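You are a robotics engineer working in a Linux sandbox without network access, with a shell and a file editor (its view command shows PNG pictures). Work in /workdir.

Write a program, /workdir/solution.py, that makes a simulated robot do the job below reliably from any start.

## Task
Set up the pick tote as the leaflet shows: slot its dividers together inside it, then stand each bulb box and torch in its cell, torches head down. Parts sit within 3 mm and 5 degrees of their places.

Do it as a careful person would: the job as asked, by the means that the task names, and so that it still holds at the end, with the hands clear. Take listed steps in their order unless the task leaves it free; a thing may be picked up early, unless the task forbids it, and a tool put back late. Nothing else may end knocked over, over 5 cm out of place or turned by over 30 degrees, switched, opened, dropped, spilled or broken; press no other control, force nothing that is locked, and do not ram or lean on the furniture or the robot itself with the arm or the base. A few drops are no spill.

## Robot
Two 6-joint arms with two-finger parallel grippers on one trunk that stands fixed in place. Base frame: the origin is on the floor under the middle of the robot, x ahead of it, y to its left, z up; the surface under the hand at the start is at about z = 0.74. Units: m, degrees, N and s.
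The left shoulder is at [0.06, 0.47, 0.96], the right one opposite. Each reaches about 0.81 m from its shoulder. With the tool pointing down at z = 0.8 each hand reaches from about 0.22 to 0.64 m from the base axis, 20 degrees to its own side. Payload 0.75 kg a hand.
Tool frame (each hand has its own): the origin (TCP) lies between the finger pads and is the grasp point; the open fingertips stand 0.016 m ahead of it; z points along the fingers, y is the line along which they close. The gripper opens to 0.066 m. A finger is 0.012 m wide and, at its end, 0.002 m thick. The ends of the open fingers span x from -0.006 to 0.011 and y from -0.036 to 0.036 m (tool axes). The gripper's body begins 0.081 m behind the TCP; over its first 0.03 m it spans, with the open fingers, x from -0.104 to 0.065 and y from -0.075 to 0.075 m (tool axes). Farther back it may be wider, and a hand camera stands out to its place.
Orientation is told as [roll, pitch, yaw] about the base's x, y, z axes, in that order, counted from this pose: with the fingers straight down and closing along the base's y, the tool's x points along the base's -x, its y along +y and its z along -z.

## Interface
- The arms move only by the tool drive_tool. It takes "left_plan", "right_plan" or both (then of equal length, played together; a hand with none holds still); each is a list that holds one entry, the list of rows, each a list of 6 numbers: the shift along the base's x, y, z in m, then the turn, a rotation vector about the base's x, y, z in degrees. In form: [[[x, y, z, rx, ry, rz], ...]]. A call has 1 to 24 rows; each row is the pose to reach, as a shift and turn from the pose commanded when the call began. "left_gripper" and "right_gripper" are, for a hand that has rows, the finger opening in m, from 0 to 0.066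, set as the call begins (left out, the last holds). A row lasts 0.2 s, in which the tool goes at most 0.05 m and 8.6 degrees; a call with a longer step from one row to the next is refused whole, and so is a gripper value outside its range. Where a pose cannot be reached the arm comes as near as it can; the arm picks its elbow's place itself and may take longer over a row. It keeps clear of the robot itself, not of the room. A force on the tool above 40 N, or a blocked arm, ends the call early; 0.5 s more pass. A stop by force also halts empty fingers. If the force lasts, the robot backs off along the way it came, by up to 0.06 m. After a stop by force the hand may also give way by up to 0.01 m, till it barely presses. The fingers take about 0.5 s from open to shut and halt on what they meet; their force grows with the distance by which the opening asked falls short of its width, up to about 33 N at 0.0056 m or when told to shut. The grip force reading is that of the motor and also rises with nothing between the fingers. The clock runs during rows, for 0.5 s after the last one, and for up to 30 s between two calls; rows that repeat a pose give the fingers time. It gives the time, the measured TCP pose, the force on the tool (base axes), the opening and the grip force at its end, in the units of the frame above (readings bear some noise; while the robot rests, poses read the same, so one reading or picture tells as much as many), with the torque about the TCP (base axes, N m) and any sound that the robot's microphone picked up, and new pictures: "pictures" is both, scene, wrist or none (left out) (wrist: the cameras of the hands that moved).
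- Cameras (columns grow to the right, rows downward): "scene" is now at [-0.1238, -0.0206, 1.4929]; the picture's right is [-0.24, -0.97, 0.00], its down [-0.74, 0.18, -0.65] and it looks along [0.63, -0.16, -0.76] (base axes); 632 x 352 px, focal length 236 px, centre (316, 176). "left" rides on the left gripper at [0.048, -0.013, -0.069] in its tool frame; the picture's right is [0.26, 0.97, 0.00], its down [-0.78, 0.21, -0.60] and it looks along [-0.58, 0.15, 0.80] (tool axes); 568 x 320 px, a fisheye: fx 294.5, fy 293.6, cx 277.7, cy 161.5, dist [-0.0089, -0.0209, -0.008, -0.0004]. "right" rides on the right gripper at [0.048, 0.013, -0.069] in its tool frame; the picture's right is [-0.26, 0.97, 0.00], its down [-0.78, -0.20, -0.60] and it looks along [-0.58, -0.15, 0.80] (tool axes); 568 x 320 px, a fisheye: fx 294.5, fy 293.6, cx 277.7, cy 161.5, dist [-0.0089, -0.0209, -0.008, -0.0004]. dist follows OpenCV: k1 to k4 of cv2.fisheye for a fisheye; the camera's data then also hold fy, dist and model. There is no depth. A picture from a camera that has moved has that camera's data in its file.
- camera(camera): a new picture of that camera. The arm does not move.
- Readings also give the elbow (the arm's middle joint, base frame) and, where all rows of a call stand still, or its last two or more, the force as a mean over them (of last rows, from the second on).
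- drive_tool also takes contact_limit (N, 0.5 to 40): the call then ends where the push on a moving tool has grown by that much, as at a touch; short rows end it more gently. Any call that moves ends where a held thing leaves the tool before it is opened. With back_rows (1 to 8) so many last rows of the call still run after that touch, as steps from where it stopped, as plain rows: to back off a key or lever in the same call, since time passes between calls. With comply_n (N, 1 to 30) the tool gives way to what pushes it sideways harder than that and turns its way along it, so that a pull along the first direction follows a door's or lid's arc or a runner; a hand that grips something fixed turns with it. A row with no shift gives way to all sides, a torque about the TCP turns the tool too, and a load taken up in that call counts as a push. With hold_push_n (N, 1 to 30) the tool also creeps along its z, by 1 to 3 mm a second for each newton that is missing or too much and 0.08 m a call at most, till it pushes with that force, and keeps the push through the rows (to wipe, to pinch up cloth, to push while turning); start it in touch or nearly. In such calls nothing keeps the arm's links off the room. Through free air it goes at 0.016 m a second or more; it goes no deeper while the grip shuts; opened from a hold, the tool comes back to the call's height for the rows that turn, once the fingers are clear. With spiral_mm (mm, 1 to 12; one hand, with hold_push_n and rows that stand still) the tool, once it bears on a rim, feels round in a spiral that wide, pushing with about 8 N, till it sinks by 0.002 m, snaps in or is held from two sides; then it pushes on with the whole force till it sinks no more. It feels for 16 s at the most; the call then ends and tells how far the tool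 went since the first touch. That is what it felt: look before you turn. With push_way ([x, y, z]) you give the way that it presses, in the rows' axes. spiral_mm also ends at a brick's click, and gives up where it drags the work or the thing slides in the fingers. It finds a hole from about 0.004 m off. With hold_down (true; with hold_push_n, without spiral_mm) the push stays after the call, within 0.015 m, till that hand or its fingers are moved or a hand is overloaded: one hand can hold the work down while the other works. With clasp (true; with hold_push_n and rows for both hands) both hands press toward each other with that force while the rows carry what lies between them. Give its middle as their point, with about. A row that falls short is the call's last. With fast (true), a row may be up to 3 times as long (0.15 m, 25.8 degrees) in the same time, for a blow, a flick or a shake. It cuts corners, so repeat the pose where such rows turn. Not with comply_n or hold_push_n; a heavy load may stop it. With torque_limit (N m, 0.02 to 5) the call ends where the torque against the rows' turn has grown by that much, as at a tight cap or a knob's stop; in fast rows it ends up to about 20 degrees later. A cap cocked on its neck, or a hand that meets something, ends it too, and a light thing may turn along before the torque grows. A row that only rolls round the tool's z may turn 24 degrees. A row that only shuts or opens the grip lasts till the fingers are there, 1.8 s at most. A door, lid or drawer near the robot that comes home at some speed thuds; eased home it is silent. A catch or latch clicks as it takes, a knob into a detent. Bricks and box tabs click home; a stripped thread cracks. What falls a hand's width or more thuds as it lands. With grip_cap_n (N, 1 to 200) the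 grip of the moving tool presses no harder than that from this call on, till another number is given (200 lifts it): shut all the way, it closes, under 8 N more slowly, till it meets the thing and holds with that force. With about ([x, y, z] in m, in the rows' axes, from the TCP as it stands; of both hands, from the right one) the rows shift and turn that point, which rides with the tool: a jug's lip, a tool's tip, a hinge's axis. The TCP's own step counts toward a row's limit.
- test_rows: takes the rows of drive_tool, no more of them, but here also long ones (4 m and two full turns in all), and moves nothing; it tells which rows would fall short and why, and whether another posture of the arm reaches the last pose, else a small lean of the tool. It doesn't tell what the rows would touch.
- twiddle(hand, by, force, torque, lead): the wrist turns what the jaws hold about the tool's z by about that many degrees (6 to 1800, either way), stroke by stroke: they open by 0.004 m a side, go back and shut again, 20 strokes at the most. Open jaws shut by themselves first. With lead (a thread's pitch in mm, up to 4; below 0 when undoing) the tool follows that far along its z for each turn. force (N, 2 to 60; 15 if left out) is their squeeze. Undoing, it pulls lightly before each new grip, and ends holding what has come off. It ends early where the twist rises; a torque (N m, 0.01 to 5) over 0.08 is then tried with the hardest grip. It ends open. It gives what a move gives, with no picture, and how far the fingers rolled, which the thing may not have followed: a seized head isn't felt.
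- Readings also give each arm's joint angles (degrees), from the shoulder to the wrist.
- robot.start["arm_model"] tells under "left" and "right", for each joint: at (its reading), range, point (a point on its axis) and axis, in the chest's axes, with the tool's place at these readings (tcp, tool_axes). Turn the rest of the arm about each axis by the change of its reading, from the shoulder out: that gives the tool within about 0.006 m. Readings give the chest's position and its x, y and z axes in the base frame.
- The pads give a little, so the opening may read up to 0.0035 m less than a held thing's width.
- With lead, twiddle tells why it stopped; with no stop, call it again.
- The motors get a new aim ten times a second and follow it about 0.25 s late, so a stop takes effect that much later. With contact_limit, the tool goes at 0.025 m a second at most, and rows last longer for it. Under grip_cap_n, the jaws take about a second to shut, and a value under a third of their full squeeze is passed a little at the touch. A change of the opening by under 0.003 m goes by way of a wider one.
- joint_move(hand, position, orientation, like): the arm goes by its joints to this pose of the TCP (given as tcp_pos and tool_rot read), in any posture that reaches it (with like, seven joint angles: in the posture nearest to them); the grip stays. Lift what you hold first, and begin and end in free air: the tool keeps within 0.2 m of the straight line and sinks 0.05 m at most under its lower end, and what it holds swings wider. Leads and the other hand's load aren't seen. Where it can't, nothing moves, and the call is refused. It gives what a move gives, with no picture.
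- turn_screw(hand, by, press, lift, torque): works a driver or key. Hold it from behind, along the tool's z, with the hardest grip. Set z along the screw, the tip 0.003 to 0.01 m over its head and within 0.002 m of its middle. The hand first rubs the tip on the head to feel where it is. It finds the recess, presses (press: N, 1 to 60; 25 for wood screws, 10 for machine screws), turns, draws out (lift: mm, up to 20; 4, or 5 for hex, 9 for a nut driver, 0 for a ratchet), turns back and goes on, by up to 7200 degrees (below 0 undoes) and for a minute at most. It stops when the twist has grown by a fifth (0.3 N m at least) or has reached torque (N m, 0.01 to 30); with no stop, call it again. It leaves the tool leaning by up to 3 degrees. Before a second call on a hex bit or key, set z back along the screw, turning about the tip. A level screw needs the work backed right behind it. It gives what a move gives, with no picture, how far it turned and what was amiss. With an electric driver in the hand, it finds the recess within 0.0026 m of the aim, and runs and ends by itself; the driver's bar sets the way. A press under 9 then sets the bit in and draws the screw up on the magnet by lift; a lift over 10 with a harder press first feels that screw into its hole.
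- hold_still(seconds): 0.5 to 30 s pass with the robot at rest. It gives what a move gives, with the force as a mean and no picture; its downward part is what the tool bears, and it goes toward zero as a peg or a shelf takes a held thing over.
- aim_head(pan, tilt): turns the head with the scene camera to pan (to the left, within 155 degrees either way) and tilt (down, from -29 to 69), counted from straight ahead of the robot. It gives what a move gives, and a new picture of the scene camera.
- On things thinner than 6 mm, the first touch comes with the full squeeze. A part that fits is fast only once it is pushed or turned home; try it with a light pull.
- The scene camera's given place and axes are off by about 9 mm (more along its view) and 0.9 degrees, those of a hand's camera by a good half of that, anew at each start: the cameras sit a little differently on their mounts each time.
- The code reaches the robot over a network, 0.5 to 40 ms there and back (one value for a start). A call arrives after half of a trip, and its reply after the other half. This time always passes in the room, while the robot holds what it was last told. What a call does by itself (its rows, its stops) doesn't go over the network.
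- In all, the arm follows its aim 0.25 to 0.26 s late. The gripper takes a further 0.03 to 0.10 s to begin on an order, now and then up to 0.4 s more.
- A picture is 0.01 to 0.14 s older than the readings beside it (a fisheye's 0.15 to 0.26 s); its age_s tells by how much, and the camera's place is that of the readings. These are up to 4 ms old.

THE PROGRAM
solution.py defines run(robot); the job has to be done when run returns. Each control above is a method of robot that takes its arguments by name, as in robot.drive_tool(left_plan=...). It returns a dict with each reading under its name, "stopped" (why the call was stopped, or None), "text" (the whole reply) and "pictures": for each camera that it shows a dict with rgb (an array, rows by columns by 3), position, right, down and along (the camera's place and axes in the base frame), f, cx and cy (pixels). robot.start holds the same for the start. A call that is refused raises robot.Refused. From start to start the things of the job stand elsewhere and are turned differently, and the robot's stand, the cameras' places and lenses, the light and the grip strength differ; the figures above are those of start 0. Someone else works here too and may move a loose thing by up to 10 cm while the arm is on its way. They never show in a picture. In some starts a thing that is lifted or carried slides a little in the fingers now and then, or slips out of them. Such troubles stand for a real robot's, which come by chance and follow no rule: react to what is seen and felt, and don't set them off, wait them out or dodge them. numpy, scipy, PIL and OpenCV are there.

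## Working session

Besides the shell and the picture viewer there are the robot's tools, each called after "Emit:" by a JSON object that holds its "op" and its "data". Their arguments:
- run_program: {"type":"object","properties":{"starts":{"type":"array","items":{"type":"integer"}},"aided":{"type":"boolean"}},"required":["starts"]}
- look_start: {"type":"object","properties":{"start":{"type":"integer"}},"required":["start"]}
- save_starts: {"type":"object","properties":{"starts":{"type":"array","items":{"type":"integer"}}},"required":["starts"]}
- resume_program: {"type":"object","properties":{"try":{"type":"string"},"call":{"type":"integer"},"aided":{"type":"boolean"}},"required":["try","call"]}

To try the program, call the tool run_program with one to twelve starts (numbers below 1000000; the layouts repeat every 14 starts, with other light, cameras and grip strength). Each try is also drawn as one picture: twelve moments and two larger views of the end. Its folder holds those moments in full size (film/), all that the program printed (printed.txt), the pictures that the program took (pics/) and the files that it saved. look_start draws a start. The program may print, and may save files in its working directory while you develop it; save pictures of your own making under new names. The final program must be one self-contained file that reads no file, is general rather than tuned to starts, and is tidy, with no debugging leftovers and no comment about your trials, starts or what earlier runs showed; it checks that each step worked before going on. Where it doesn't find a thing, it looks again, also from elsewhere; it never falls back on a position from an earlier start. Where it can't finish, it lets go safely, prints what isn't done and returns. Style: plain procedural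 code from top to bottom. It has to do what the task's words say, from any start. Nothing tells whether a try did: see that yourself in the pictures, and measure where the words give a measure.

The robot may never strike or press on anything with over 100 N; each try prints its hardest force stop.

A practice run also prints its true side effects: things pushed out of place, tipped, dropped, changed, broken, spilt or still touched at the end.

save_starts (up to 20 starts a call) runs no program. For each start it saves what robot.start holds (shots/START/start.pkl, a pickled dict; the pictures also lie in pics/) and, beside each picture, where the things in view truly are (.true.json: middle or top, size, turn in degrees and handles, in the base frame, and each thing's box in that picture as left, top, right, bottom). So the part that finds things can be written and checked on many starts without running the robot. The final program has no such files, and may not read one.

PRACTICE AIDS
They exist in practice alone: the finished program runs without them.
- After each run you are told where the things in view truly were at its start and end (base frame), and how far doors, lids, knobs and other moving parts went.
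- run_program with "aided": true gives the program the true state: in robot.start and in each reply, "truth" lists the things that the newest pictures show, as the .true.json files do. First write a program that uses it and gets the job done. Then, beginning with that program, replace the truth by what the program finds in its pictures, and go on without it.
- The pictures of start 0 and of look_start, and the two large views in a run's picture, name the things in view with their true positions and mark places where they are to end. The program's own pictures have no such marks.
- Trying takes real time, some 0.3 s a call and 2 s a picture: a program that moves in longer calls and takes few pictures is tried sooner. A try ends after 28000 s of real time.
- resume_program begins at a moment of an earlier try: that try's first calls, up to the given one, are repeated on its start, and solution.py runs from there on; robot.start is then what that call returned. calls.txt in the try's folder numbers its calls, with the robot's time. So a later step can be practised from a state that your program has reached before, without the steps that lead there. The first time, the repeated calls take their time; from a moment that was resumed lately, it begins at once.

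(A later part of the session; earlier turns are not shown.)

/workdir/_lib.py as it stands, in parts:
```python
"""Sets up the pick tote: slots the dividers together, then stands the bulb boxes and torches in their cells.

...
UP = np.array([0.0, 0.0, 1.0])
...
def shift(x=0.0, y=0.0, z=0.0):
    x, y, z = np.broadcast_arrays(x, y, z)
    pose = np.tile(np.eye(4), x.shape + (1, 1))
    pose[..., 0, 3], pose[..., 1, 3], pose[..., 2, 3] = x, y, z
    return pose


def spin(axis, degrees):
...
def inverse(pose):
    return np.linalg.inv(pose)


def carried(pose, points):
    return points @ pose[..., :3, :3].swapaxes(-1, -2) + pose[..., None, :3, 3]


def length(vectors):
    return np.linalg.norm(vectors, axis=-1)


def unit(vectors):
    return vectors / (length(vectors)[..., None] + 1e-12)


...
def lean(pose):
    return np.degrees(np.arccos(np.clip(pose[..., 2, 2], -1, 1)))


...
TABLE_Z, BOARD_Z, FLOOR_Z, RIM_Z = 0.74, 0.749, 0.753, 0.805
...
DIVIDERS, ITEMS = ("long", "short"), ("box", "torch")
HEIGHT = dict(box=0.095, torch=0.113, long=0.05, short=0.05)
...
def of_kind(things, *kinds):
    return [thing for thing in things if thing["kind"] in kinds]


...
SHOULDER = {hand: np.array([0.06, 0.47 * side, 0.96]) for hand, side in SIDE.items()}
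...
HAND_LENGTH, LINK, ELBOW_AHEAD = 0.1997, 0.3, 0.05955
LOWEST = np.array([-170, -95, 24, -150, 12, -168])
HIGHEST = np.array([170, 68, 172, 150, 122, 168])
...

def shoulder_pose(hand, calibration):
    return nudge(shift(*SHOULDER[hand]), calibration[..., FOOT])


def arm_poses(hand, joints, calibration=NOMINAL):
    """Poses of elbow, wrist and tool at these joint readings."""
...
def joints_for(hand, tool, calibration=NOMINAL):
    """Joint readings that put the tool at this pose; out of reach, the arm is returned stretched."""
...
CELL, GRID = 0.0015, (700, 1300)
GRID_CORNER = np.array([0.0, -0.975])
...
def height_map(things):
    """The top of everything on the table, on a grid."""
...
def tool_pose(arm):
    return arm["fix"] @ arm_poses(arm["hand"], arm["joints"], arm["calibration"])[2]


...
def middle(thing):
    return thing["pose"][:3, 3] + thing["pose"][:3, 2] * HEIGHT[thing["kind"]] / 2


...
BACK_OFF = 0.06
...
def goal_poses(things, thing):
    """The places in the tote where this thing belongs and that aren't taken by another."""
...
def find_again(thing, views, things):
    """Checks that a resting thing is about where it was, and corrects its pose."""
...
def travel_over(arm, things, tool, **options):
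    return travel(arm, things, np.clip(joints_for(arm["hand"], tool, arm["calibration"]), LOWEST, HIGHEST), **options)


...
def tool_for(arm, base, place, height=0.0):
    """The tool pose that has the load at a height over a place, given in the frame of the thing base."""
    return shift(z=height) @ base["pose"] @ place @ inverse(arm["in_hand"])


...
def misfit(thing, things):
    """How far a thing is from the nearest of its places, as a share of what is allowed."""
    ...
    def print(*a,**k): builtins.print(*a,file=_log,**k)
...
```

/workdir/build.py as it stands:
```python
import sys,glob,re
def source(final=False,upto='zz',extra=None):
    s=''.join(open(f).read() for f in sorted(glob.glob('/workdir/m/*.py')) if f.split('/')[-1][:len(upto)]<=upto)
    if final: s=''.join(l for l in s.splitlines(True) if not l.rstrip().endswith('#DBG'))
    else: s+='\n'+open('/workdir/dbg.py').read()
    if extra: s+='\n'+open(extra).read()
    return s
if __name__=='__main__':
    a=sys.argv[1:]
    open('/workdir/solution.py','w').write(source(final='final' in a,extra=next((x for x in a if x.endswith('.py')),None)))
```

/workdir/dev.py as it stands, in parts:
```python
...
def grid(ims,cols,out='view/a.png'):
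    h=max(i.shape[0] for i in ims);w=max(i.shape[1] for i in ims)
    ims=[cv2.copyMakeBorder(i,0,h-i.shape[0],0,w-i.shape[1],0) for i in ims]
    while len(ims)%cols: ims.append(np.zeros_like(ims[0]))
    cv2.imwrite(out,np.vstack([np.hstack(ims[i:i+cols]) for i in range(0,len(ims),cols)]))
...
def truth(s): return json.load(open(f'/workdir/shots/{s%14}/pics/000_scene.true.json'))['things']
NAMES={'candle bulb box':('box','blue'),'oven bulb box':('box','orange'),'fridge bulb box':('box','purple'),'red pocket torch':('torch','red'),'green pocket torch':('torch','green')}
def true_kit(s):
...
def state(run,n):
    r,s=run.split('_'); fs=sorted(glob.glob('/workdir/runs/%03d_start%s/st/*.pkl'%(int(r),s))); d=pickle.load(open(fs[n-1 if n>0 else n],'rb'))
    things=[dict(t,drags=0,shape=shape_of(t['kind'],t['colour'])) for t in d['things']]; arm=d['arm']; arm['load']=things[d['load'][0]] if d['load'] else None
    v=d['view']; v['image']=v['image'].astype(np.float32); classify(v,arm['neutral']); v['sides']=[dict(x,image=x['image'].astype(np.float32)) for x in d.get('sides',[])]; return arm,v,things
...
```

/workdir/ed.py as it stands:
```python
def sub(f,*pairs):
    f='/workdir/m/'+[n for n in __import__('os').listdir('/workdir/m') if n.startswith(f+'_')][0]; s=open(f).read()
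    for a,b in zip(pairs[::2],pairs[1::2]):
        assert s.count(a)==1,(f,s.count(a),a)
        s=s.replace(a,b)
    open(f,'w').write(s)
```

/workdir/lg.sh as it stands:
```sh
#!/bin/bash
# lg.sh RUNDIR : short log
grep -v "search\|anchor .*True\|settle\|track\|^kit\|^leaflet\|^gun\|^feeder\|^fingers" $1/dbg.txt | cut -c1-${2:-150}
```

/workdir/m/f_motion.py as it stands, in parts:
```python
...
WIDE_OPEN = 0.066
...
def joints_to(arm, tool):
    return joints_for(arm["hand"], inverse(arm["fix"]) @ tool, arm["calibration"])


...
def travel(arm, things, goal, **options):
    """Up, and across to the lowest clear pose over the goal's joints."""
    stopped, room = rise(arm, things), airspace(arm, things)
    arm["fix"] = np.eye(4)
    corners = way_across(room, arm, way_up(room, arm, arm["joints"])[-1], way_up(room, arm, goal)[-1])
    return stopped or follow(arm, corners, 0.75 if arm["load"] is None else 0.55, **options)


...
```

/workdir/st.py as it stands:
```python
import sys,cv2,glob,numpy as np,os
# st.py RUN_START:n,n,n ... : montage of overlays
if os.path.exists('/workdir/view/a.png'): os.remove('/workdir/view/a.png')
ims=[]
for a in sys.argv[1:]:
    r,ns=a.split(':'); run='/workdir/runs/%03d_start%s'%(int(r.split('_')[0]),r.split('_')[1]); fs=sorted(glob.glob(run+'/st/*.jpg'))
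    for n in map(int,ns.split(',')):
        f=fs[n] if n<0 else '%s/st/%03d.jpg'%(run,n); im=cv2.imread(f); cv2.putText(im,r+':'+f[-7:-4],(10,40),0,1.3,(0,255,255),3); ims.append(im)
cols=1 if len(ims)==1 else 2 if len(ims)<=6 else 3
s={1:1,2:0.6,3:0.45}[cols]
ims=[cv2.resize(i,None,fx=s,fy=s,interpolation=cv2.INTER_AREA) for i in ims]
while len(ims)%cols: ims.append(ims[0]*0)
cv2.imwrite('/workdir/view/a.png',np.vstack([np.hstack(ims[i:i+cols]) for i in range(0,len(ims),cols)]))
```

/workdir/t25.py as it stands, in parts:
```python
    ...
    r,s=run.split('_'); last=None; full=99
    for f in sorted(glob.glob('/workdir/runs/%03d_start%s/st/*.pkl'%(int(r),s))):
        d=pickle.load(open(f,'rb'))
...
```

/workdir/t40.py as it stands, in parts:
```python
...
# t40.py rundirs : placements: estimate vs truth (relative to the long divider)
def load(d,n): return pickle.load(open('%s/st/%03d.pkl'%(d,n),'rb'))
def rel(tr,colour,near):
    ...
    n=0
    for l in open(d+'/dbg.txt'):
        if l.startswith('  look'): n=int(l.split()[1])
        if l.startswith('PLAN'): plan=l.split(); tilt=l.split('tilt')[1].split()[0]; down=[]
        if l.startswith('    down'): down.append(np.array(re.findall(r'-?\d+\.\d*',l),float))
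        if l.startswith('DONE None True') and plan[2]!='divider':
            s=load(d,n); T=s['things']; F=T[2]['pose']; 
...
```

```bash
cd /workdir && export OMP_NUM_THREADS=1; cat > t41.py <<'E'
from dev import *
import re
def load(d,n): return pickle.load(open('%s/st/%03d.pkl'%(d,n),'rb'))
def rel(tr,colour,near):
    ld=[t for t in tr if t['name']=='pick tote'] ; it=[t for t in tr if NAMES.get(t['name'],(0,0))[1]==colour]
    if not ld or not it: return None
    F=shift(*ld[0]['centre'][:2])@spin('z',ld[0]['yaw']+90)@shift(0.0028); P=[carried(inverse(F),np.array([t['centre']]))[0] for t in it]
    k=np.argmin([length(p[:2]-near[:2]) for p in P]); return P[k],it[k]
rows=[]
nums=lambda l:np.array(re.findall(r'-?\d+\.\d*',l[l.index('['):l.index(']')]),float)
for d in sys.argv[1:]:
    n=0
    for l in open(d+'/dbg.txt'):
        if l.startswith('  look'): n=int(l.split()[1])
        if l.startswith('PLAN'): plan=l.split()
        if l.startswith('    lowered') or l.startswith('    steer'): low=nums(l); nl=n
        if l.startswith('    down'): down=nums(l)
        if l.startswith('DONE None True') and plan[2]!='divider':
            s=load(d,n); T=s['things']; F=T[2]['pose']; 
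            tool=s['arm']['fix']@arm_poses(s['arm']['hand'],s['arm']['joints'],s['arm']['calibration'])[2]; at=(tool@shift(z=BACK_OFF))[:3,3]
            th=min([t for t in T if t['colour']==plan[1] and t['kind'] in ITEMS],key=lambda t:length(t['pose'][:2,3]-at[:2]))
            g=carried(inverse(F),th['pose'][None,:3,3])[0]; r=rel(s['view']['truth'],plan[1],g); r0=rel(load(d,nl)['view']['truth'],plan[1],g)
            if r is None or r0 is None: continue
            h=HEIGHT[th['kind']]*500; cen=lambda o:o[:3]+np.cross(np.radians(o[3:]),[0,0,h])
            bias=(r0[0]-g)*1e3-[0,0,FLOOR_Z*1e3-g[2]*0+h-0]*np.array([0,0,1])-cen(low)+[0,0,g[2]*1e3]; jump=(r[0]-r0[0])[:2]*1e3-(cen(down)-cen(low))[:2]
            ax=unit(np.cross(tool[:3,1],UP)); ax=ax*np.sign(ax@tool[:3,2]+1e-9); ay=np.cross(UP,ax)
            rows.append((th['kind']=='box',180-lean(tool),tool[2,0]>0,bias[:2]@ax[:2],bias[:2]@ay[:2],bias[2],jump@ax[:2],jump@ay[:2],down[2]))
a=np.array(rows)
print('kind tilt camUp n | bias fwd,side,z | jump fwd,side | down z   (mean, sd)')
for box in (1,0):
  for lo,hi in ((0,15),(15,38),(38,90)):
    for up in (0,1):
      k=(a[:,0]==box)&(a[:,1]>=lo)&(a[:,1]<hi)&(a[:,2]==up)
      if k.sum()>1: print(['torch','box'][box],lo,hi,up,k.sum(),a[k,3:].mean(0).round(1),a[k,3:].std(0).round(1))
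E
python3 t41.py runs/018_* runs/016_start{12,20,21,22,24,25}
```

```text
kind tilt camUp n | bias fwd,side,z | jump fwd,side | down z   (mean, sd)
box 0 15 0 17 [-0.5  0.1  3.8  0.2  0.  -0.3] [0.5 0.6 0.5 0.4 0.3 0.4]
box 15 38 0 20 [-0.8  0.2  3.7 -0.1 -0.1  0.1] [0.6 0.9 0.4 0.6 0.6 0.3]
box 38 90 0 16 [-0.9 -0.4  3.3 -0.5 -0.2  0.4] [1.2 1.  0.7 0.4 0.6 0.4]
box 38 90 1 5 [-0.6 -0.1  3.6 -0.1  0.3  0.1] [0.4 0.3 0.4 0.4 0.2 0.5]
torch 0 15 0 20 [-0.3 -0.1  3.8 -0.  -0.  -0.4] [0.7 0.5 0.4 0.8 0.5 0.3]
torch 0 15 1 8 [-0.1  0.   3.7 -0.2  0.  -0.1] [0.5 0.6 0.7 0.6 0.3 0.6]
torch 15 38 0 4 [-0.2  0.2  3.7  0.8 -0.1  0. ] [0.5 0.3 0.4 0.5 0.3 0.3]
torch 15 38 1 6 [-0.5 -0.3  3.1 -0.1  0.   0.5] [0.8 0.5 0.7 0.4 0.9 0.8]
torch 38 90 0 2 [ 1.  -0.7  3.9  0.3 -0.1 -0.9] [0.5 0.1 0.2 0.4 0.5 0.1]
torch 38 90 1 10 [0.1 0.3 3.4 0.1 0.  0.1] [0.5 0.8 0.4 0.7 0.5 0.3]
```

```bash
cd /workdir && export OMP_NUM_THREADS=1; cat > t42.py <<'E'
from dev import *
import re
# final inspection offline: post-release estimate vs 3-view estimate vs truth
rows=[]
for run in sys.argv[1:]:
    r,s=run.split('_'); d='runs/%03d_start%s'%(int(r),s); n=0
    for l in open(d+'/dbg.txt'):
        if l.startswith('  look'): n=int(l.split()[1])
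        if l.startswith('CHECK'): break
    S=[state(run,k) for k in (n-2,n-1,n)]; T=S[-1][2]; F=T[2]['pose']
    views=[dict(v,pose=F@inverse(t[2]['pose'])@v['pose']) for _,v,t in S]; tr={t['name']+str(t['centre']):t for v in views for t in v['truth']}.values()
    ld=[t for t in tr if t['name']=='pick tote'][0]; G=shift(*ld['centre'][:2])@spin('z',ld['yaw']+90)@shift(0.0028)
    out=[]
    for th in of_kind(T,*ITEMS):
        if not th['placed']: continue
        g=min(goal_poses(T,th),key=lambda g:length(g[:3,3]-th['pose'][:3,3])); e=lambda:(inverse(g)[:3,:3]@(middle(th)-g[:3,3]))[:2]*1e3
        e0=e()
        with contextlib.redirect_stdout(io.StringIO()): L.find_again(th,views,T)
        e1=e(); gl=(inverse(F)@g)[:2,3]
        et=min([(carried(inverse(G),np.array([t['centre']]))[0][:2]-gl)*1e3 for t in tr if NAMES.get(t['name'],(0,0))[1]==th['colour']],key=length)
        rows.append(np.r_[th['kind']=='box',e0,e1,et]); out.append('%s %s>%s t%s'%(th['colour'][:2],e0.round(1),e1.round(1),et.round(1)))
    if os.environ.get('V'): print(run,ld['yaw'],' '.join(out))
a=np.array(rows)
for b in (1,0):
    k=a[:,0]==b; e0,e1,et=a[k,1:3],a[k,3:5],a[k,5:7]
    print(['torch','box'][b],k.sum(),'post',e0.mean(0),e0.std(0),'insp',e1.mean(0),e1.std(0),'true',et.mean(0),et.std(0),'| post-insp',(e0-e1).std(0),'insp-true',(e1-et).mean(0),(e1-et).std(0),'post-true',(e0-et).std(0),'max insp',length(e1).max())
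E
V=1 python3 t42.py 18_32 18_39 18_35 18_28 18_29 16_12 16_21 16_22 16_24 16_25 | sed 's/\[ */[/g; s/  */ /g' | cut -c1-330
```

```text
18_32 -90.0 bl [-0.3 1.2]>[-1.2 0.9] t[-1.3 0.5] bl [1.1 -0.8]>[0.7 -0.4] t[-0.3 -0.5] or [0. 0.1]>[-5. 1.8] t[-5.3 1.5] pu [0.6 -0.1]>[1. -0.7] t[0.7 -0.5] re [1.1 -0.7]>[1.3 -1.1] t[0.7 -1.5] gr [1.1 -0.7]>[1.2 -0.5] t[0.7 -0.5] gr [-1.1 1.3]>[-0.9 1.2] t[-1.3 0.5] re [-0.6 -0.8]>[-0.8 -0.7] t[-1.3 -1.5]
18_39 -90.0 bl [-1.2 0.2]>[-1.4 0.2] t[-1.3 -0.5] bl [0.3 -0.4]>[0.1 -0.3] t[-0.3 -0.5] or [0.1 -0.2]>[0.4 -0.2] t[-0.3 -0.5] pu [-1.6 0.9]>[-0.6 1.2] t[-1.3 0.5] re [0.4 -0.6]>[0.8 -0.3] t[0.7 -0.5] gr [0.5 0.1]>[0.6 -0. ] t[-0.3 -0.5] gr [0.7 0.4]>[0.7 0.5] t[-0.3 0.5] re [0.5 0.5]>[0.5 0.3] t[-0.3 0.5]
18_35 -90.0 bl [-1.2 -0.7]>[-1.1 -0.8] t[-1.3 -1.5] bl [0.7 -0.8]>[0.3 -0.3] t[0.7 -0.5] or [0.7 -0.4]>[0.6 -0.4] t[0.7 -0.5] re [0.3 0.2]>[0.6 0.7] t[0.7 0.5] gr [-0.3 -0.5]>[-0.2 -0.7] t[-0.3 -0.5] re [1. -1.1]>[0.9 -1.1] t[0.7 -1.5] gr [0.6 -0.3]>[0.5 -0.3] t[0.7 -0.5] pu [-0.1 0.3]>[0. 0.2] t[0.7 -0.5]
18_28 -90.0 or [0.9 0.3]>[0.8 0.1] t[0.7 0.5] pu [-1.6 0.8]>[-1.4 0.2] t[-1.3 0.5] re [1. 0.1]>[1.4 0.1] t[0.7 0.5] gr [0.1 0.3]>[-0. 0.] t[-0.3 0.5] gr [0.1 0.5]>[0.1 0.5] t[-0.3 0.5] re [0.3 -0.3]>[0.1 -0.7] t[-0.3 -0.5] bl [-0.3 -1.2]>[0. -1.3] t[-0.3 -0.5] bl [-0.5 -0.4]>[-0.5 -0.9] t[-1.3 -0.5]
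18_29 -89.0 bl [0.8 -0.8]>[0.8 -1.1] t[0.2 -1. ] bl [-0.4 0.1]>[-0.4 0.2] t[-0.8 -1. ] or [-0.5 0. ]>[-0.7 -1.2] t[-1.8 -2. ] pu [1.4 -0.1]>[1.2 -0.4] t[0.2 -1.1] re [-0.3 -0.1]>[-0.4 -0.5] t[-1.8 -0. ] gr [0.5 0.4]>[0.5 0.3] t[-0.8 -0. ] gr [-0.2 -2.2]>[-0.4 -2.3] t[-0.8 -2. ] re [1. 0.3]>[1.1 -0. ] t[1.2 -0.1]
16_12 -90.0 bl [0.9 0.5]>[0.8 0.1] t[0.7 0.5] bl [0.8 -0.9]>[0.7 -1.1] t[0.7 -0.5] or [-1.2 0.1]>[-1.3 0.4] t[-2.3 0.5] pu [-1.2 -0.1]>[-0.5 -0.5] t[-1.3 -0.5] re [0.9 -0.6]>[0.9 -0.7] t[0.7 -0.5] gr [0.7 0.6]>[0.3 0.5] t[-0.3 0.5] gr [-1.3 -1.4]>[-1.6 -1.2] t[-2.3 -1.5] re [0.6 -0.1]>[0.3 -0.3] t[-0.3 0.5]
16_21 -90.0 bl [0. 0.1]>[0.5 -0.5] t[-0.3 -0.5] bl [0. -1.7]>[-0. -2.] t[-0.3 -1.5] or [0.9 0.1]>[0.7 -0.2] t[0.7 0.5] re [0.5 0.4]>[0.4 -0. ] t[-0.3 0.5] gr [0.7 -0.9]>[0.7 -1.2] t[0.7 -1.5] re [0.8 -0.9]>[0.3 -0.7] t[0.7 -0.5] pu [-0.7 0.3]>[-0.6 -0. ] t[-1.3 0.5] gr [0.2 0.7]>[0.1 0.8] t[-0.3 0.5]
16_22 -90.0 bl [0.1 -0.1]>[-0.1 -0.2] t[0.7 -0.5] bl [-0.5 0.1]>[-0.7 0.6] t[-0.3 0.5] or [-0.8 -0.1]>[1.4 2.3] t[1.7 2.5] pu [-0.7 -0.2]>[-0.5 -0.4] t[-1.3 -0.5] re [-0.6 -1. ]>[-0.6 -1.4] t[-1.3 -0.5] gr [0.2 0.1]>[0.2 -0.2] t[0.7 0.5] re [1.4 0.3]>[1.5 0.4] t[1.7 0.5] gr [0.5 0.3]>[0.7 0.1] t[0.7 0.5]
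16_24 -90.0 bl [-0.1 0.3]>[0.1 0.2] t[-0.3 0.5] bl [0.2 0.1]>[0.2 -0.2] t[0.7 0.5] or [-0.9 0.4]>[-0.7 0.2] t[-0.3 0.5] pu [0.1 0.4]>[0.1 0.3] t[0.7 0.5] re [0.4 -0.2]>[0.4 -0. ] t[0.7 -0.5] gr [-1.2 0.3]>[-1.1 0.3] t[-1.3 0.5] gr [0.6 1.9]>[0.3 1.8] t[0.7 2.5] re [-0.7 0.7]>[-1.1 0.5] t[-0.3 0.5]
16_25 -90.0 bl [-1.3 0.3]>[-1.3 0.4] t[-2.3 0.5] bl [-0.4 -1.6]>[-0. -1.3] t[-0.3 -1.5] pu [-0.8 0.4]>[-0.3 0.2] t[-0.3 0.5] re [0.9 -0.8]>[1. -0.8] t[0.7 -0.5] gr [-0.8 -0.2]>[-1. -0.3] t[-1.3 -0.5] gr [0.8 -0.1]>[0.5 0.1] t[0.7 -0.5] re [0.2 0.4]>[0.3 0.1] t[-0.3 0.5] or [-0.5 -0.1]>[-0.5 -1. ] t[-1.3 -1.5]
box 40 post [-0.18 -0.09] [0.77 0.6 ] insp [-0.21 -0.14] [1.07 0.82] true [-0.48 -0.18] [1.22 0.88] | post-insp [0.93 0.6 ] insp-true [0.27 0.04] [0.52 0.47] post-true [1.06 0.75] max insp 5.33820038839086
torch 40 post [0.29 -0.09] [0.66 0.73] insp [0.25 -0.17] [0.73 0.76] true [-0.05 -0.13] [0.89 0.84] | post-insp [0.21 0.21] insp-true [0.3 -0.04] [0.48 0.41] post-true [0.48 0.36] max insp 2.3467605353262235
```

```bash
cd /workdir && export OMP_NUM_THREADS=1; cat > t43.py <<'E'
import sys,glob,pickle,numpy as np
# t43.py rundirs : moments at which things not held moved (truth)
for d in sys.argv[1:]:
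    last={}; plans={}; n=0; p=''
    for l in open(d+'/dbg.txt'):
        if l.startswith('PLAN'): p=l.strip()[5:90]
        if l.startswith('  look'): plans[int(l.split()[1])]=p
    for f in sorted(glob.glob(d+'/st/*.pkl')):
        s=pickle.load(open(f,'rb')); n=int(f[-7:-4]); seen={}
        for t in s['view'].get('truth') or []: seen.setdefault(t['name'],[]).append(t)
        for name,ts in seen.items():
            word={'candle':'blue','oven':'orange','fridge':'purple'}.get(name.split()[0],name.split()[0])
            for t in ts:
                c=np.array(t['centre']); old=last.setdefault(name,[]); k=min(old,key=lambda o:np.linalg.norm(o[0]-c),default=None)
                dist=np.linalg.norm(k[0]-c) if k else 9
                own=any(plans.get(m,'').startswith(word) for m in range(k[1]+1 if k else n,n+1))
                if k and not own and (dist>0.0022 and (dist<0.03 or len(ts)==1 and word in('orange','purple','pick','tote','blue') and name!='candle bulb box') or dist<0.03 and abs(k[2]-t['tilt'])>3): print(d[5:],'looks %d-%d'%(k[1],n),name,((c-k[0])*1e3).round(),k[2],t['tilt'],'|',plans.get(n),'w %.3f'%s['arm']['opening'])
                if k and dist<0.03: old.remove(k) if False else old.__delitem__([id(o) for o in old].index(id(k)))
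                if len(ts)==1 and word in('orange','purple','pick','long','tote'): old.clear()
                old.append((c,n,t['tilt']))
E
python3 t43.py runs/018_* runs/016_start22 | grep -v "short divider \[.*|" | cut -c1-190
```

```text
018_start28 looks 145-145 folded teal t-shirt [  3.   4. -21.] 0 0 | green torch [ 0.38 -0.51  0.76] lean 98 right cost 1.5 tilt 50 slant 0.06 None w 0.066
018_start28 looks 146-146 folded teal t-shirt [-3. -4. 21.] 0 0 | green torch [ 0.38 -0.51  0.76] lean 98 right cost 1.5 tilt 50 slant 0.06 None w 0.045
018_start28 looks 147-147 folded teal t-shirt [  3.   4. -21.] 0 0 | green torch [ 0.38 -0.51  0.76] lean 98 right cost 1.5 tilt 50 slant 0.06 None w 0.026
018_start31 looks 78-78 folded teal t-shirt [  3.   4. -21.] 0 0 | purple bulb box [ 0.29 -0.48  0.76] lean 89 right cost 1.7 tilt 47 slant 0.01 None w 0.066
018_start31 looks 78-79 folded teal t-shirt [-3. -4. 21.] 0 0 | purple bulb box [ 0.29 -0.48  0.76] lean 89 right cost 1.7 tilt 47 slant 0.01 None w 0.062
018_start31 looks 79-79 folded teal t-shirt [  3.   4. -21.] 0 0 | purple bulb box [ 0.29 -0.48  0.76] lean 89 right cost 1.7 tilt 47 slant 0.01 None w 0.062
018_start31 looks 79-80 folded teal t-shirt [-3. -4. 21.] 0 0 | purple bulb box [ 0.29 -0.48  0.76] lean 89 right cost 2.4 tilt 47 slant -0.00 None w 0.066
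018_start31 looks 80-80 folded teal t-shirt [  3.   4. -21.] 0 0 | purple bulb box [ 0.29 -0.48  0.76] lean 89 right cost 2.4 tilt 47 slant -0.00 None w 0.066
018_start31 looks 80-81 folded teal t-shirt [-3. -4. 21.] 0 0 | purple bulb box [ 0.29 -0.48  0.76] lean 89 right cost 2.4 tilt 47 slant -0.00 None w 0.062
018_start31 looks 81-81 folded teal t-shirt [  3.   4. -21.] 0 0 | purple bulb box [ 0.29 -0.48  0.76] lean 89 right cost 2.4 tilt 47 slant -0.00 None w 0.062
018_start31 looks 81-82 folded teal t-shirt [-3. -4. 21.] 0 0 | purple bulb box [ 0.29 -0.48  0.76] lean 89 right cost 2.7 tilt 41 slant -0.01 None w 0.066
018_start31 looks 82-82 folded teal t-shirt [  3.   4. -21.] 0 0 | purple bulb box [ 0.29 -0.48  0.76] lean 89 right cost 2.7 tilt 41 slant -0.01 None w 0.066
018_start31 looks 82-83 folded teal t-shirt [-3. -4. 21.] 0 0 | purple bulb box [ 0.29 -0.48  0.76] lean 89 right cost 2.7 tilt 41 slant -0.01 None w 0.062
018_start31 looks 83-83 folded teal t-shirt [  3.   4. -21.] 0 0 | purple bulb box [ 0.29 -0.48  0.76] lean 89 right cost 2.7 tilt 41 slant -0.01 None w 0.062
018_start32 looks 83-84 oven bulb box [-7.  2. -1.] 1 0 | blue bulb box [ 0.54 -0.39  0.75] lean 0 right cost 1.1 tilt 29 slant -0.00 None w 0.041
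018_start32 looks 124-124 folded teal t-shirt [  3.   4. -21.] 0 0 | green torch [ 0.43 -0.49  0.74] lean 0 right cost 0.1 tilt 11 slant -0.00 None w 0.066
018_start32 looks 124-125 folded teal t-shirt [-3. -4. 21.] 0 0 | green torch [ 0.43 -0.49  0.74] lean 0 right cost 0.1 tilt 11 slant -0.00 None w 0.045
018_start32 looks 125-125 folded teal t-shirt [  3.   4. -21.] 0 0 | green torch [ 0.43 -0.49  0.74] lean 0 right cost 0.1 tilt 11 slant -0.00 None w 0.045
018_start34 looks 99-99 folded teal t-shirt [  3.   5. -21.] 0 0 | purple bulb box [ 0.4  -0.63  0.74] lean 0 right cost 0.0 tilt 0 slant -0.00 None w 0.066
018_start34 looks 99-100 folded teal t-shirt [-3. -5. 21.] 0 0 | purple bulb box [ 0.4  -0.63  0.74] lean 0 right cost 0.0 tilt 0 slant -0.00 None w 0.062
018_start34 looks 100-100 folded teal t-shirt [  3.   5. -21.] 0 0 | purple bulb box [ 0.4  -0.63  0.74] lean 0 right cost 0.0 tilt 0 slant -0.00 None w 0.062
018_start35 looks 150-150 folded teal t-shirt [  3.   4. -21.] 0 0 | red torch [ 0.51 -0.55  0.77] lean 94 right cost 1.6 tilt 22 slant 0.05 None w 0.066
018_start35 looks 151-151 folded teal t-shirt [-3. -4. 21.] 0 0 | red torch [ 0.51 -0.55  0.77] lean 94 right cost 1.6 tilt 22 slant 0.05 None w 0.045
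018_start35 looks 152-152 folded teal t-shirt [  3.   4. -21.] 0 0 | red torch [ 0.51 -0.55  0.77] lean 94 right cost 1.6 tilt 22 slant 0.05 None w 0.026
018_start36 looks 71-72 oven bulb box [0. 4. 2.] 0 4 | blue bulb box [ 0.32 -0.37  0.75] lean 0 right cost 0.9 tilt 29 slant -0.00 None w 0.041
018_start36 looks 72-73 oven bulb box [ 2. -3. -2.] 4 0 | blue bulb box [ 0.32 -0.37  0.75] lean 0 right cost 0.9 tilt 29 slant -0.00 None w 0.041
016_start22 looks 55-56 oven bulb box [1. 5. 2.] 0 5 | blue bulb box [ 0.34 -0.37  0.75] lean 0 right cost 0.6 tilt 29 slant -0.00 None w 0.041
016_start22 looks 56-57 oven bulb box [  1. -13.   2.] 5 14 | blue bulb box [ 0.34 -0.37  0.75] lean 0 right cost 0.6 tilt 29 slant -0.00 None w 0.041
016_start22 looks 57-58 oven bulb box [ 0.  9. -4.] 14 0 | blue bulb box [ 0.34 -0.37  0.75] lean 0 right cost 0.6 tilt 29 slant -0.00 None w 0.041
```

```bash
cd /workdir && export OMP_NUM_THREADS=1; sed -i "s/for t in s\['view'\].get('truth') or \[\]: seen/for t in [t for t in s['view'].get('truth') or [] if 'shirt' not in t['name']]: seen/" t43.py; cat > t44.py <<'E'
from dev import *
for run,ns in (('18_32',(82,83,84,85)),('18_36',(70,71,72,73)),('16_22',(54,55,56,57,58))):
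  for n in ns:
    arm,v,T=state(run,n); o=[t for t in T if t['colour']=='orange'][0]; tool=tool_pose(arm); ld=arm['load']
    C=carried(inverse(tool)@o['pose'],o['shape']['corners']); top=C[np.argsort(o['shape']['corners'][:,2])[-4:]]
    print(run,n,'tilt %d camz %.2f'%(180-lean(tool),tool[2,0]),ld and ((ld['pose'][:3,3]-o['pose'][:3,3])*1e3).round(1),'orange top corners in tool',str((np.unique((top*1e3).round(),axis=0))).replace('\n',''))
E
python3 t44.py; sed -n 152,160p m/b_shapes.py; python3 st.py 16_22:55,56,57,58
```

```text
18_32 82 tilt 30 camz -0.50 [  32.4 -324.6  147.8] orange top corners in tool [[-207.    6.  296.] [-206.    5.  295.] [-204.    3.  295.] [-203.    1.  294.]]
18_32 83 tilt 24 camz -0.37 [-41.   32.1  86.4] orange top corners in tool [[ 72. -33.  62.] [ 74. -34.  61.] [ 75. -36.  60.] [ 76. -38.  60.]]
18_32 84 tilt 30 camz -0.50 [ 1.9 55.9 55.6] orange top corners in tool [[78.  8. 24.] [79.  7. 24.] [80.  5. 23.] [81.  3. 22.]]
18_32 85 tilt 29 camz -0.50 [ 0.7 56.2 40. ] orange top corners in tool [[70.  7. 11.] [72.  6. 10.] [73.  2.  9.] [73.  4.  9.]]
18_36 70 tilt 30 camz -0.50 None orange top corners in tool [[-277. -140.  220.] [-275. -140.  219.] [-274. -138.  218.] [-272. -137.  217.]]
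18_36 71 tilt 29 camz -0.50 [-164.3 -299.9  153.7] orange top corners in tool [[-200. -137.  297.] [-198. -136.  296.] [-196. -135.  295.] [-195. -133.  295.]]
18_36 72 tilt 24 camz -0.38 [-39.2  35.8  97.3] orange top corners in tool [[ 76. -49.  69.] [ 78. -48.  69.] [ 80. -46.  68.] [ 81. -45.  68.]]
18_36 73 tilt 29 camz -0.49 [ 0.9 55.9 51.8] orange top corners in tool [[73. -9. 23.] [75. -8. 22.] [76. -7. 21.] [77. -5. 20.]]
16_22 54 tilt 30 camz -0.51 None orange top corners in tool [[259. 128. -94.] [259. 130. -94.] [260. 126. -95.] [262. 124. -95.]]
16_22 55 tilt 29 camz -0.50 [-157.7 -300.2  153.4] orange top corners in tool [[340. 127. -12.] [341. 124. -12.] [342. 122. -13.] [343. 121. -14.]]
16_22 56 tilt 24 camz -0.38 [-38.2  35.2  96.5] orange top corners in tool [[ 80. -30.  71.] [ 81. -32.  70.] [ 83. -36.  68.] [ 83. -34.  69.]]
16_22 57 tilt 30 camz -0.50 [-0.9 60.2 55.1] orange top corners in tool [[81.  7. 22.] [82.  5. 21.] [83.  4. 20.] [84.  1. 20.]]
16_22 58 tilt 44 camz -0.70 [ 0.6 55.  53.6] orange top corners in tool [[83.  8.  8.] [84.  7.  6.] [85.  5.  5.] [86.  3.  5.]]
FINGER = np.array([(0.0158, -0.0014, 0.0084, 0.0, 0.0019), (-0.015, -0.0123, 0.0146, 0.003, 0.0153),
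                   (-0.03, -0.0176, 0.019, 0.0044, 0.022), (-0.05, -0.025, 0.026, 0.006, 0.03),
                   (-0.078, -0.028, 0.028, 0.008, 0.035)])


def finger_parts(opening, sections=FINGER):
    return [(np.array([(x, side * (opening / 2 + t), z) for z, *extent in pair for x in extent[:2] for t in extent[2:]]), "black")
            for side in (-1, 1) for pair in zip(sections, sections[1:])]
```

View /workdir/view/a.png

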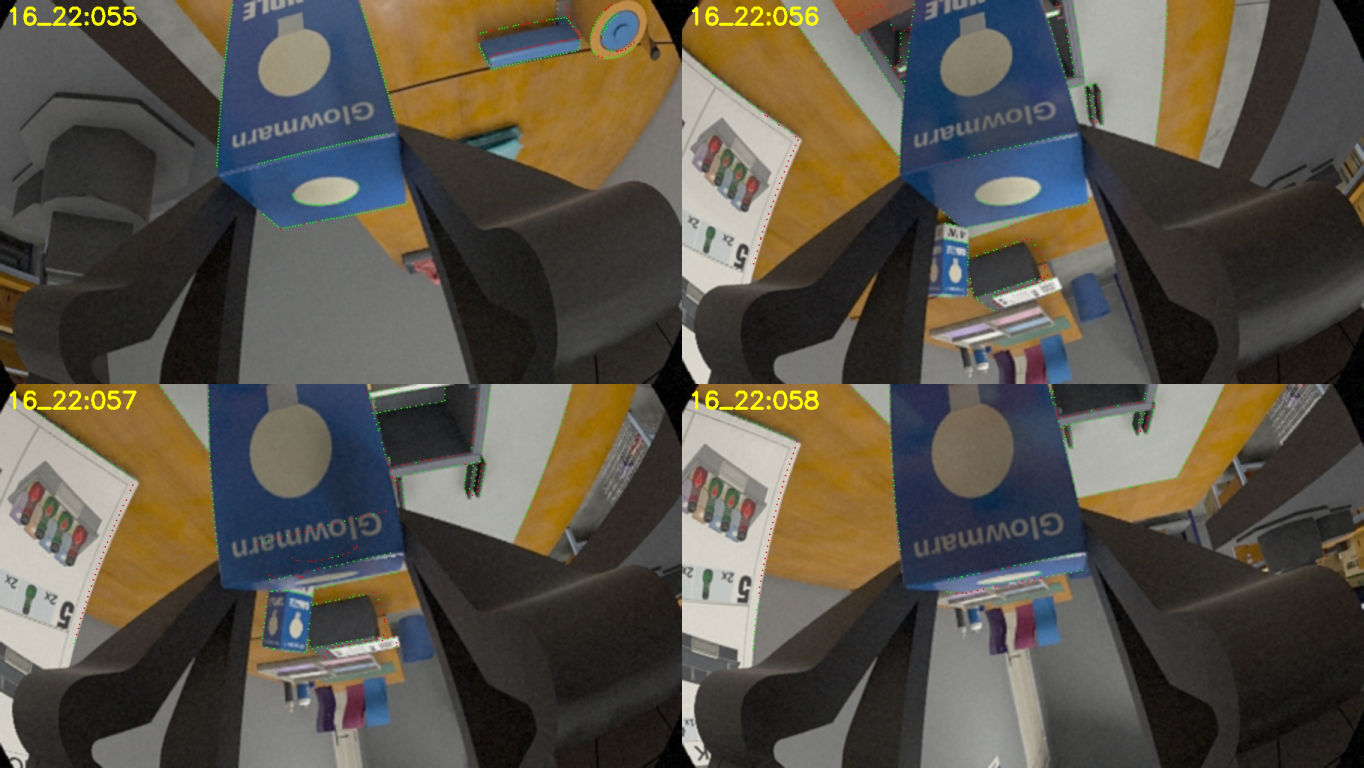

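```bash
cd /workdir && export OMP_NUM_THREADS=1; python3 - <<'E'
from ed import sub
sub('f','''def way_up(room, arm, joints):
    """Joints that take the tool straight up from here till the hand and its load are clear of everything."""
''','''def joints_near(arm, tool):
    """Joints for a tool pose, which is drawn in toward the shoulder, at the same height, if it is out of reach."""
    inward = unit((SHOULDER[arm["hand"]] - tool[:3, 3] + HAND_LENGTH * tool[:3, 2]) * [1, 1, 0])
    joints = joints_to(arm, shift(*np.outer(inward, np.arange(0, 0.3, 0.003))) @ tool)
    return np.clip(joints[(joints[:, 2] > LOWEST[2]).argmax()], LOWEST, HIGHEST)


def way_up(room, arm, joints):
    """Joints that take the tool straight up from here till the hand and its load are clear of everything."""
''','''            return np.array(path + [np.clip(joints_to(arm, shift(z=rise + 0.01) @ tool), LOWEST, HIGHEST)])
        path.append(np.clip(joints_to(arm, shift(z=rise) @ tool), LOWEST, HIGHEST))
''','''            return np.array(path + [joints_near(arm, shift(z=rise + 0.01) @ tool)])
        path.append(joints_near(arm, shift(z=rise) @ tool))
''')
sub('j','''def travel_over(arm, things, tool, **options):
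    return travel(arm, things, np.clip(joints_for(arm["hand"], tool, arm["calibration"]), LOWEST, HIGHEST), **options)


''','',
'''travel_over(arm, things, thing["pose"] @ grip @ shift(z=-BACK_OFF), **{fingers: WIDE_OPEN})''','''travel(arm, things, joints_near(arm, thing["pose"] @ grip @ shift(z=-BACK_OFF)), **{fingers: WIDE_OPEN})''',
'''travel_over(arm, things, tool_for(arm, base, place))''','''travel(arm, things, joints_near(arm, tool_for(arm, base, place)))''')
sub('e','''    """The top of everything on the table, on a grid."""
    heights = np.full(GRID, TABLE_Z, np.float32)
''','''    """The top of everything on the table, and of the robot's own base, on a grid."""
    heights = np.full(GRID, TABLE_Z, np.float32)
    heights[:round(BASE_PLATE[0] / CELL), np.abs(np.arange(GRID[1]) * CELL + GRID_CORNER[1]) < BASE_PLATE[1]] = BASE_PLATE[2]
''','''PAD = np.array(''','''BASE_PLATE = (0.165, 0.6, 0.855)
PAD = np.array(''','from_base < 0.125','from_base < 0.14')
sub('i','''    ground, centres = height_map(board), np.mgrid[0.27:0.66:0.02, -0.56:0.57:0.02].reshape(2, -1).T
''','''    ground, centres = height_map(board), np.mgrid[max(board[0]["pose"][0, 3] - 0.16, 0.27):0.66:0.02, -0.56:0.57:0.02].reshape(2, -1).T
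''')
sub('k','misfit(thing, things) < 0.9','misfit(thing, things) < 0.8')
E
grep -n "fix" m/f_motion.py | head; ./lg.sh runs/018_start35 140 | grep -B5 -A6 "DONE something" | sed -n 1,32p; grep -n "search" runs/018_start35/dbg.txt | sed -n 9,30p | cut -c1-150
```

```text
13:               fix=np.eye(4), aim=None, aim_known=False, margin=40, load=None, in_hand=None, other=None, watched=False, lost_tote=False,
28:    return arm["fix"] @ arm_poses(arm["hand"], arm["joints"], arm["calibration"])[2]
32:    return joints_for(arm["hand"], inverse(arm["fix"]) @ tool, arm["calibration"])
166:    tool, path = arm["fix"] @ arm_poses(arm["hand"], joints, arm["calibration"])[2], [joints]
203:    arm["fix"] = np.eye(4)
  look 86 left t=655 [-54.  21. 103.   5.  58.  92.] w 0.0619
DONE None False misfit 9.00
PLAN orange bulb box [0.35 0.18 0.77] lean 90 right cost 1.0 tilt 48 slant 0.03 None
   tote 156/183 [-0.  -0.4 -0.   0.   0.   0. ]
  look 87 right t=685 [  85.   34.   76.  -52.   54. -103.] w 0.0658
DONE something was moved False misfit 9.00
The orange bulb box: something was moved.
   tote 20/20 [ 0.   0.1  0.  -0.  -0.   0.2]
  look 88 right t=700 [ 45. -19. 139. -25.  73.  34.] w 0.0658
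   tote 0/0 [-0.  -0.4 -0.  -0.   0.   0. ]
  look 89 right t=707 [ 16.  11. 104.  -1.  94.  94.] w 0.0658
PLAN orange bulb box [0.35 0.18 0.77] lean 90 right cost 1.1 tilt 42 slant 0.03 None
   tote 135/159 [-0.1 -0.5  0.  -0.   0.   0. ]
  look 90 right t=734 [  83.   37.   71.  -43.   55. -111.] w 0.0658
DONE something was moved False misfit 9.00
The orange bulb box: something was moved.
   tote 178/200 [ 0.2 -0.3  0.  -0.  -0.   0. ]
  look 91 right t=751 [ 16. -29. 145.  12.  49. -35.] w 0.0658
   tote 164/252 [ 0.2 -0.2  0.   0.   0.  -0.1]
  look 92 right t=756 [ -7.   2. 118.  28.  82. -85.] w 0.0658
PLAN orange bulb box [0.35 0.18 0.77] lean 90 right cost 1.2 tilt 42 slant 0.03 None
   tote 148/173 [ 0.1 -0.3  0.  -0.   0.  -0. ]
  look 93 right t=774 [  82.   39.   68.  -43.   55. -113.] w 0.0658
DONE something was moved False misfit 9.00
The orange bulb box: something was moved.
   tote 187/208 [ 0.3 -0.1 -0.   0.  -0.  -0. ]
  look 94 right t=788 [ 16. -29. 145.  12.  49. -35.] w 0.0658
   tote 171/252 [ 0.3 -0.1 -0.   0.  -0.  -0.1]
  look 95 right t=793 [ -7.   2. 118.  28.  82. -85.] w 0.0658
PLAN orange bulb box [0.35 0.18 0.77] lean 90 right cost 1.2 tilt 36 slant 0.03 None
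   tote 121/149 [ 0.3 -0.2  0.  -0.   0.   0. ]
  look 96 right t=809 [  81.   39.   65.  -34.   59. -119.] w 0.0658
31:   search red [ 0.52 -0.57  0.76] lean 80 value 2.76 share 0.83 fit 0.51 merit 1.07
32:   search red [ 0.51 -0.62  0.77] lean 84 value 1.60 share 0.68 fit 0.25 merit 0.93
33:   search red [ 0.49 -0.53  0.8 ] lean 64 value 0.23 share 0.21 fit 0.00 merit 0.21
34:   search red [ 0.72 -0.24  0.77] lean 57 value 0.58 share 0.15 fit 0.00 merit -1.80
35:   search red [ 0.73 -0.09  0.76] lean 54 value 1.06 share 0.32 fit 0.32 merit -1.71
600:   search purple [ 0.3  -0.41  0.75] lean 5 value 0.68 share 0.80 fit 0.81 merit 1.62
607:   search purple [ 0.3  -0.41  0.75] lean 1 value 5.48 share 0.87 fit 0.91 merit 1.78
614:   search green [ 0.33 -0.33  0.75] lean 2 value 0.76 share 0.89 fit 0.62 merit 1.51
621:   search green [ 0.33 -0.33  0.75] lean 2 value 6.03 share 0.93 fit 0.82 merit 1.75
628:   search green [ 0.33 -0.33  0.75] lean 3 value 0.77 share 0.89 fit 0.70 merit 1.58
635:   search green [ 0.33 -0.33  0.75] lean 3 value 5.99 share 0.93 fit 0.84 merit 1.77
642:   search green [ 0.33 -0.33  0.75] lean 3 value 0.76 share 0.89 fit 0.69 merit 1.58
649:   search green [ 0.33 -0.33  0.75] lean 2 value 6.08 share 0.93 fit 0.84 merit 1.77
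656:   search green [ 0.33 -0.33  0.75] lean 2 value 0.76 share 0.90 fit 0.63 merit 1.53
663:   search green [ 0.33 -0.33  0.75] lean 4 value 6.04 share 0.93 fit 0.85 merit 1.77
670:   search green [ 0.33 -0.33  0.75] lean 1 value 0.75 share 0.89 fit 0.71 merit 1.60
677:   search green [ 0.33 -0.33  0.75] lean 2 value 5.93 share 0.91 fit 0.84 merit 1.76
684:   search purple [ 0.3  -0.41  0.75] lean 4 value 0.67 share 0.79 fit 0.85 merit 1.65
691:   search purple [ 0.29 -0.41  0.75] lean 3 value 5.47 share 0.86 fit 0.91 merit 1.77
```

```bash
cd /workdir && export OMP_NUM_THREADS=1; sed -n 1,58p m/d_vision.py | grep -n "def \|rays" ; grep -n "def rays_of" -A14 m/d_vision.py; ./lg.sh runs/018_start28 140 | grep -B3 -A1 "DONE something"; grep -A8 "DONE something" runs/018_start28/dbg.txt | grep search | cut -c1-100
```

```text
5:def make_view(picture):
15:def bulge(lens, angle):
20:def to_pixels(view, local):
31:def project(view, points):
35:def rays_of(view, pixels):
46:def sample(image, pixels):
54:def mask_fingers(view, mount, opening):
35:def rays_of(view, pixels):
36-    flat = (pixels - view["centre"]) / view["focal"]
37-    radius = length(flat) + 1e-9
38-    angle = np.arctan(radius)
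39-    if view["lens"] is not None:
40-        for _ in range(6):
41-            angle = np.minimum(radius / bulge(view["lens"], angle), 1.4)
42-    local = np.concatenate([flat * (np.sin(angle) / radius)[..., None], np.cos(angle)[..., None]], -1)
43-    return local @ view["pose"][:3, :3].T
44-
45-
46-def sample(image, pixels):
47-    """The image at these pixels, interpolated; zero outside it."""
48-    flat = pixels.reshape(-1, 2).astype(np.float32)
49-    grid = np.resize(flat, (len(flat) // 1024 + 1, 1024, 2)) if len(flat) else np.zeros((1, 1, 2), np.float32)
PLAN orange bulb box [0.33 0.02 0.75] lean 0 right cost 0.3 tilt 23 slant 0.00 None
   tote 273/377 [ 0.4  0.3 -0.  -0.   0.   0.2]
  look 100 right t=936 [ 73.  36.  67. -35.  72.  78.] w 0.0659
DONE something was moved False misfit 9.00
The orange bulb box: something was moved.
   search blue [ 0.51 -0.04  0.76] lean 14 value 0.61 share 0.91 fit 0.81 merit 1.73
```

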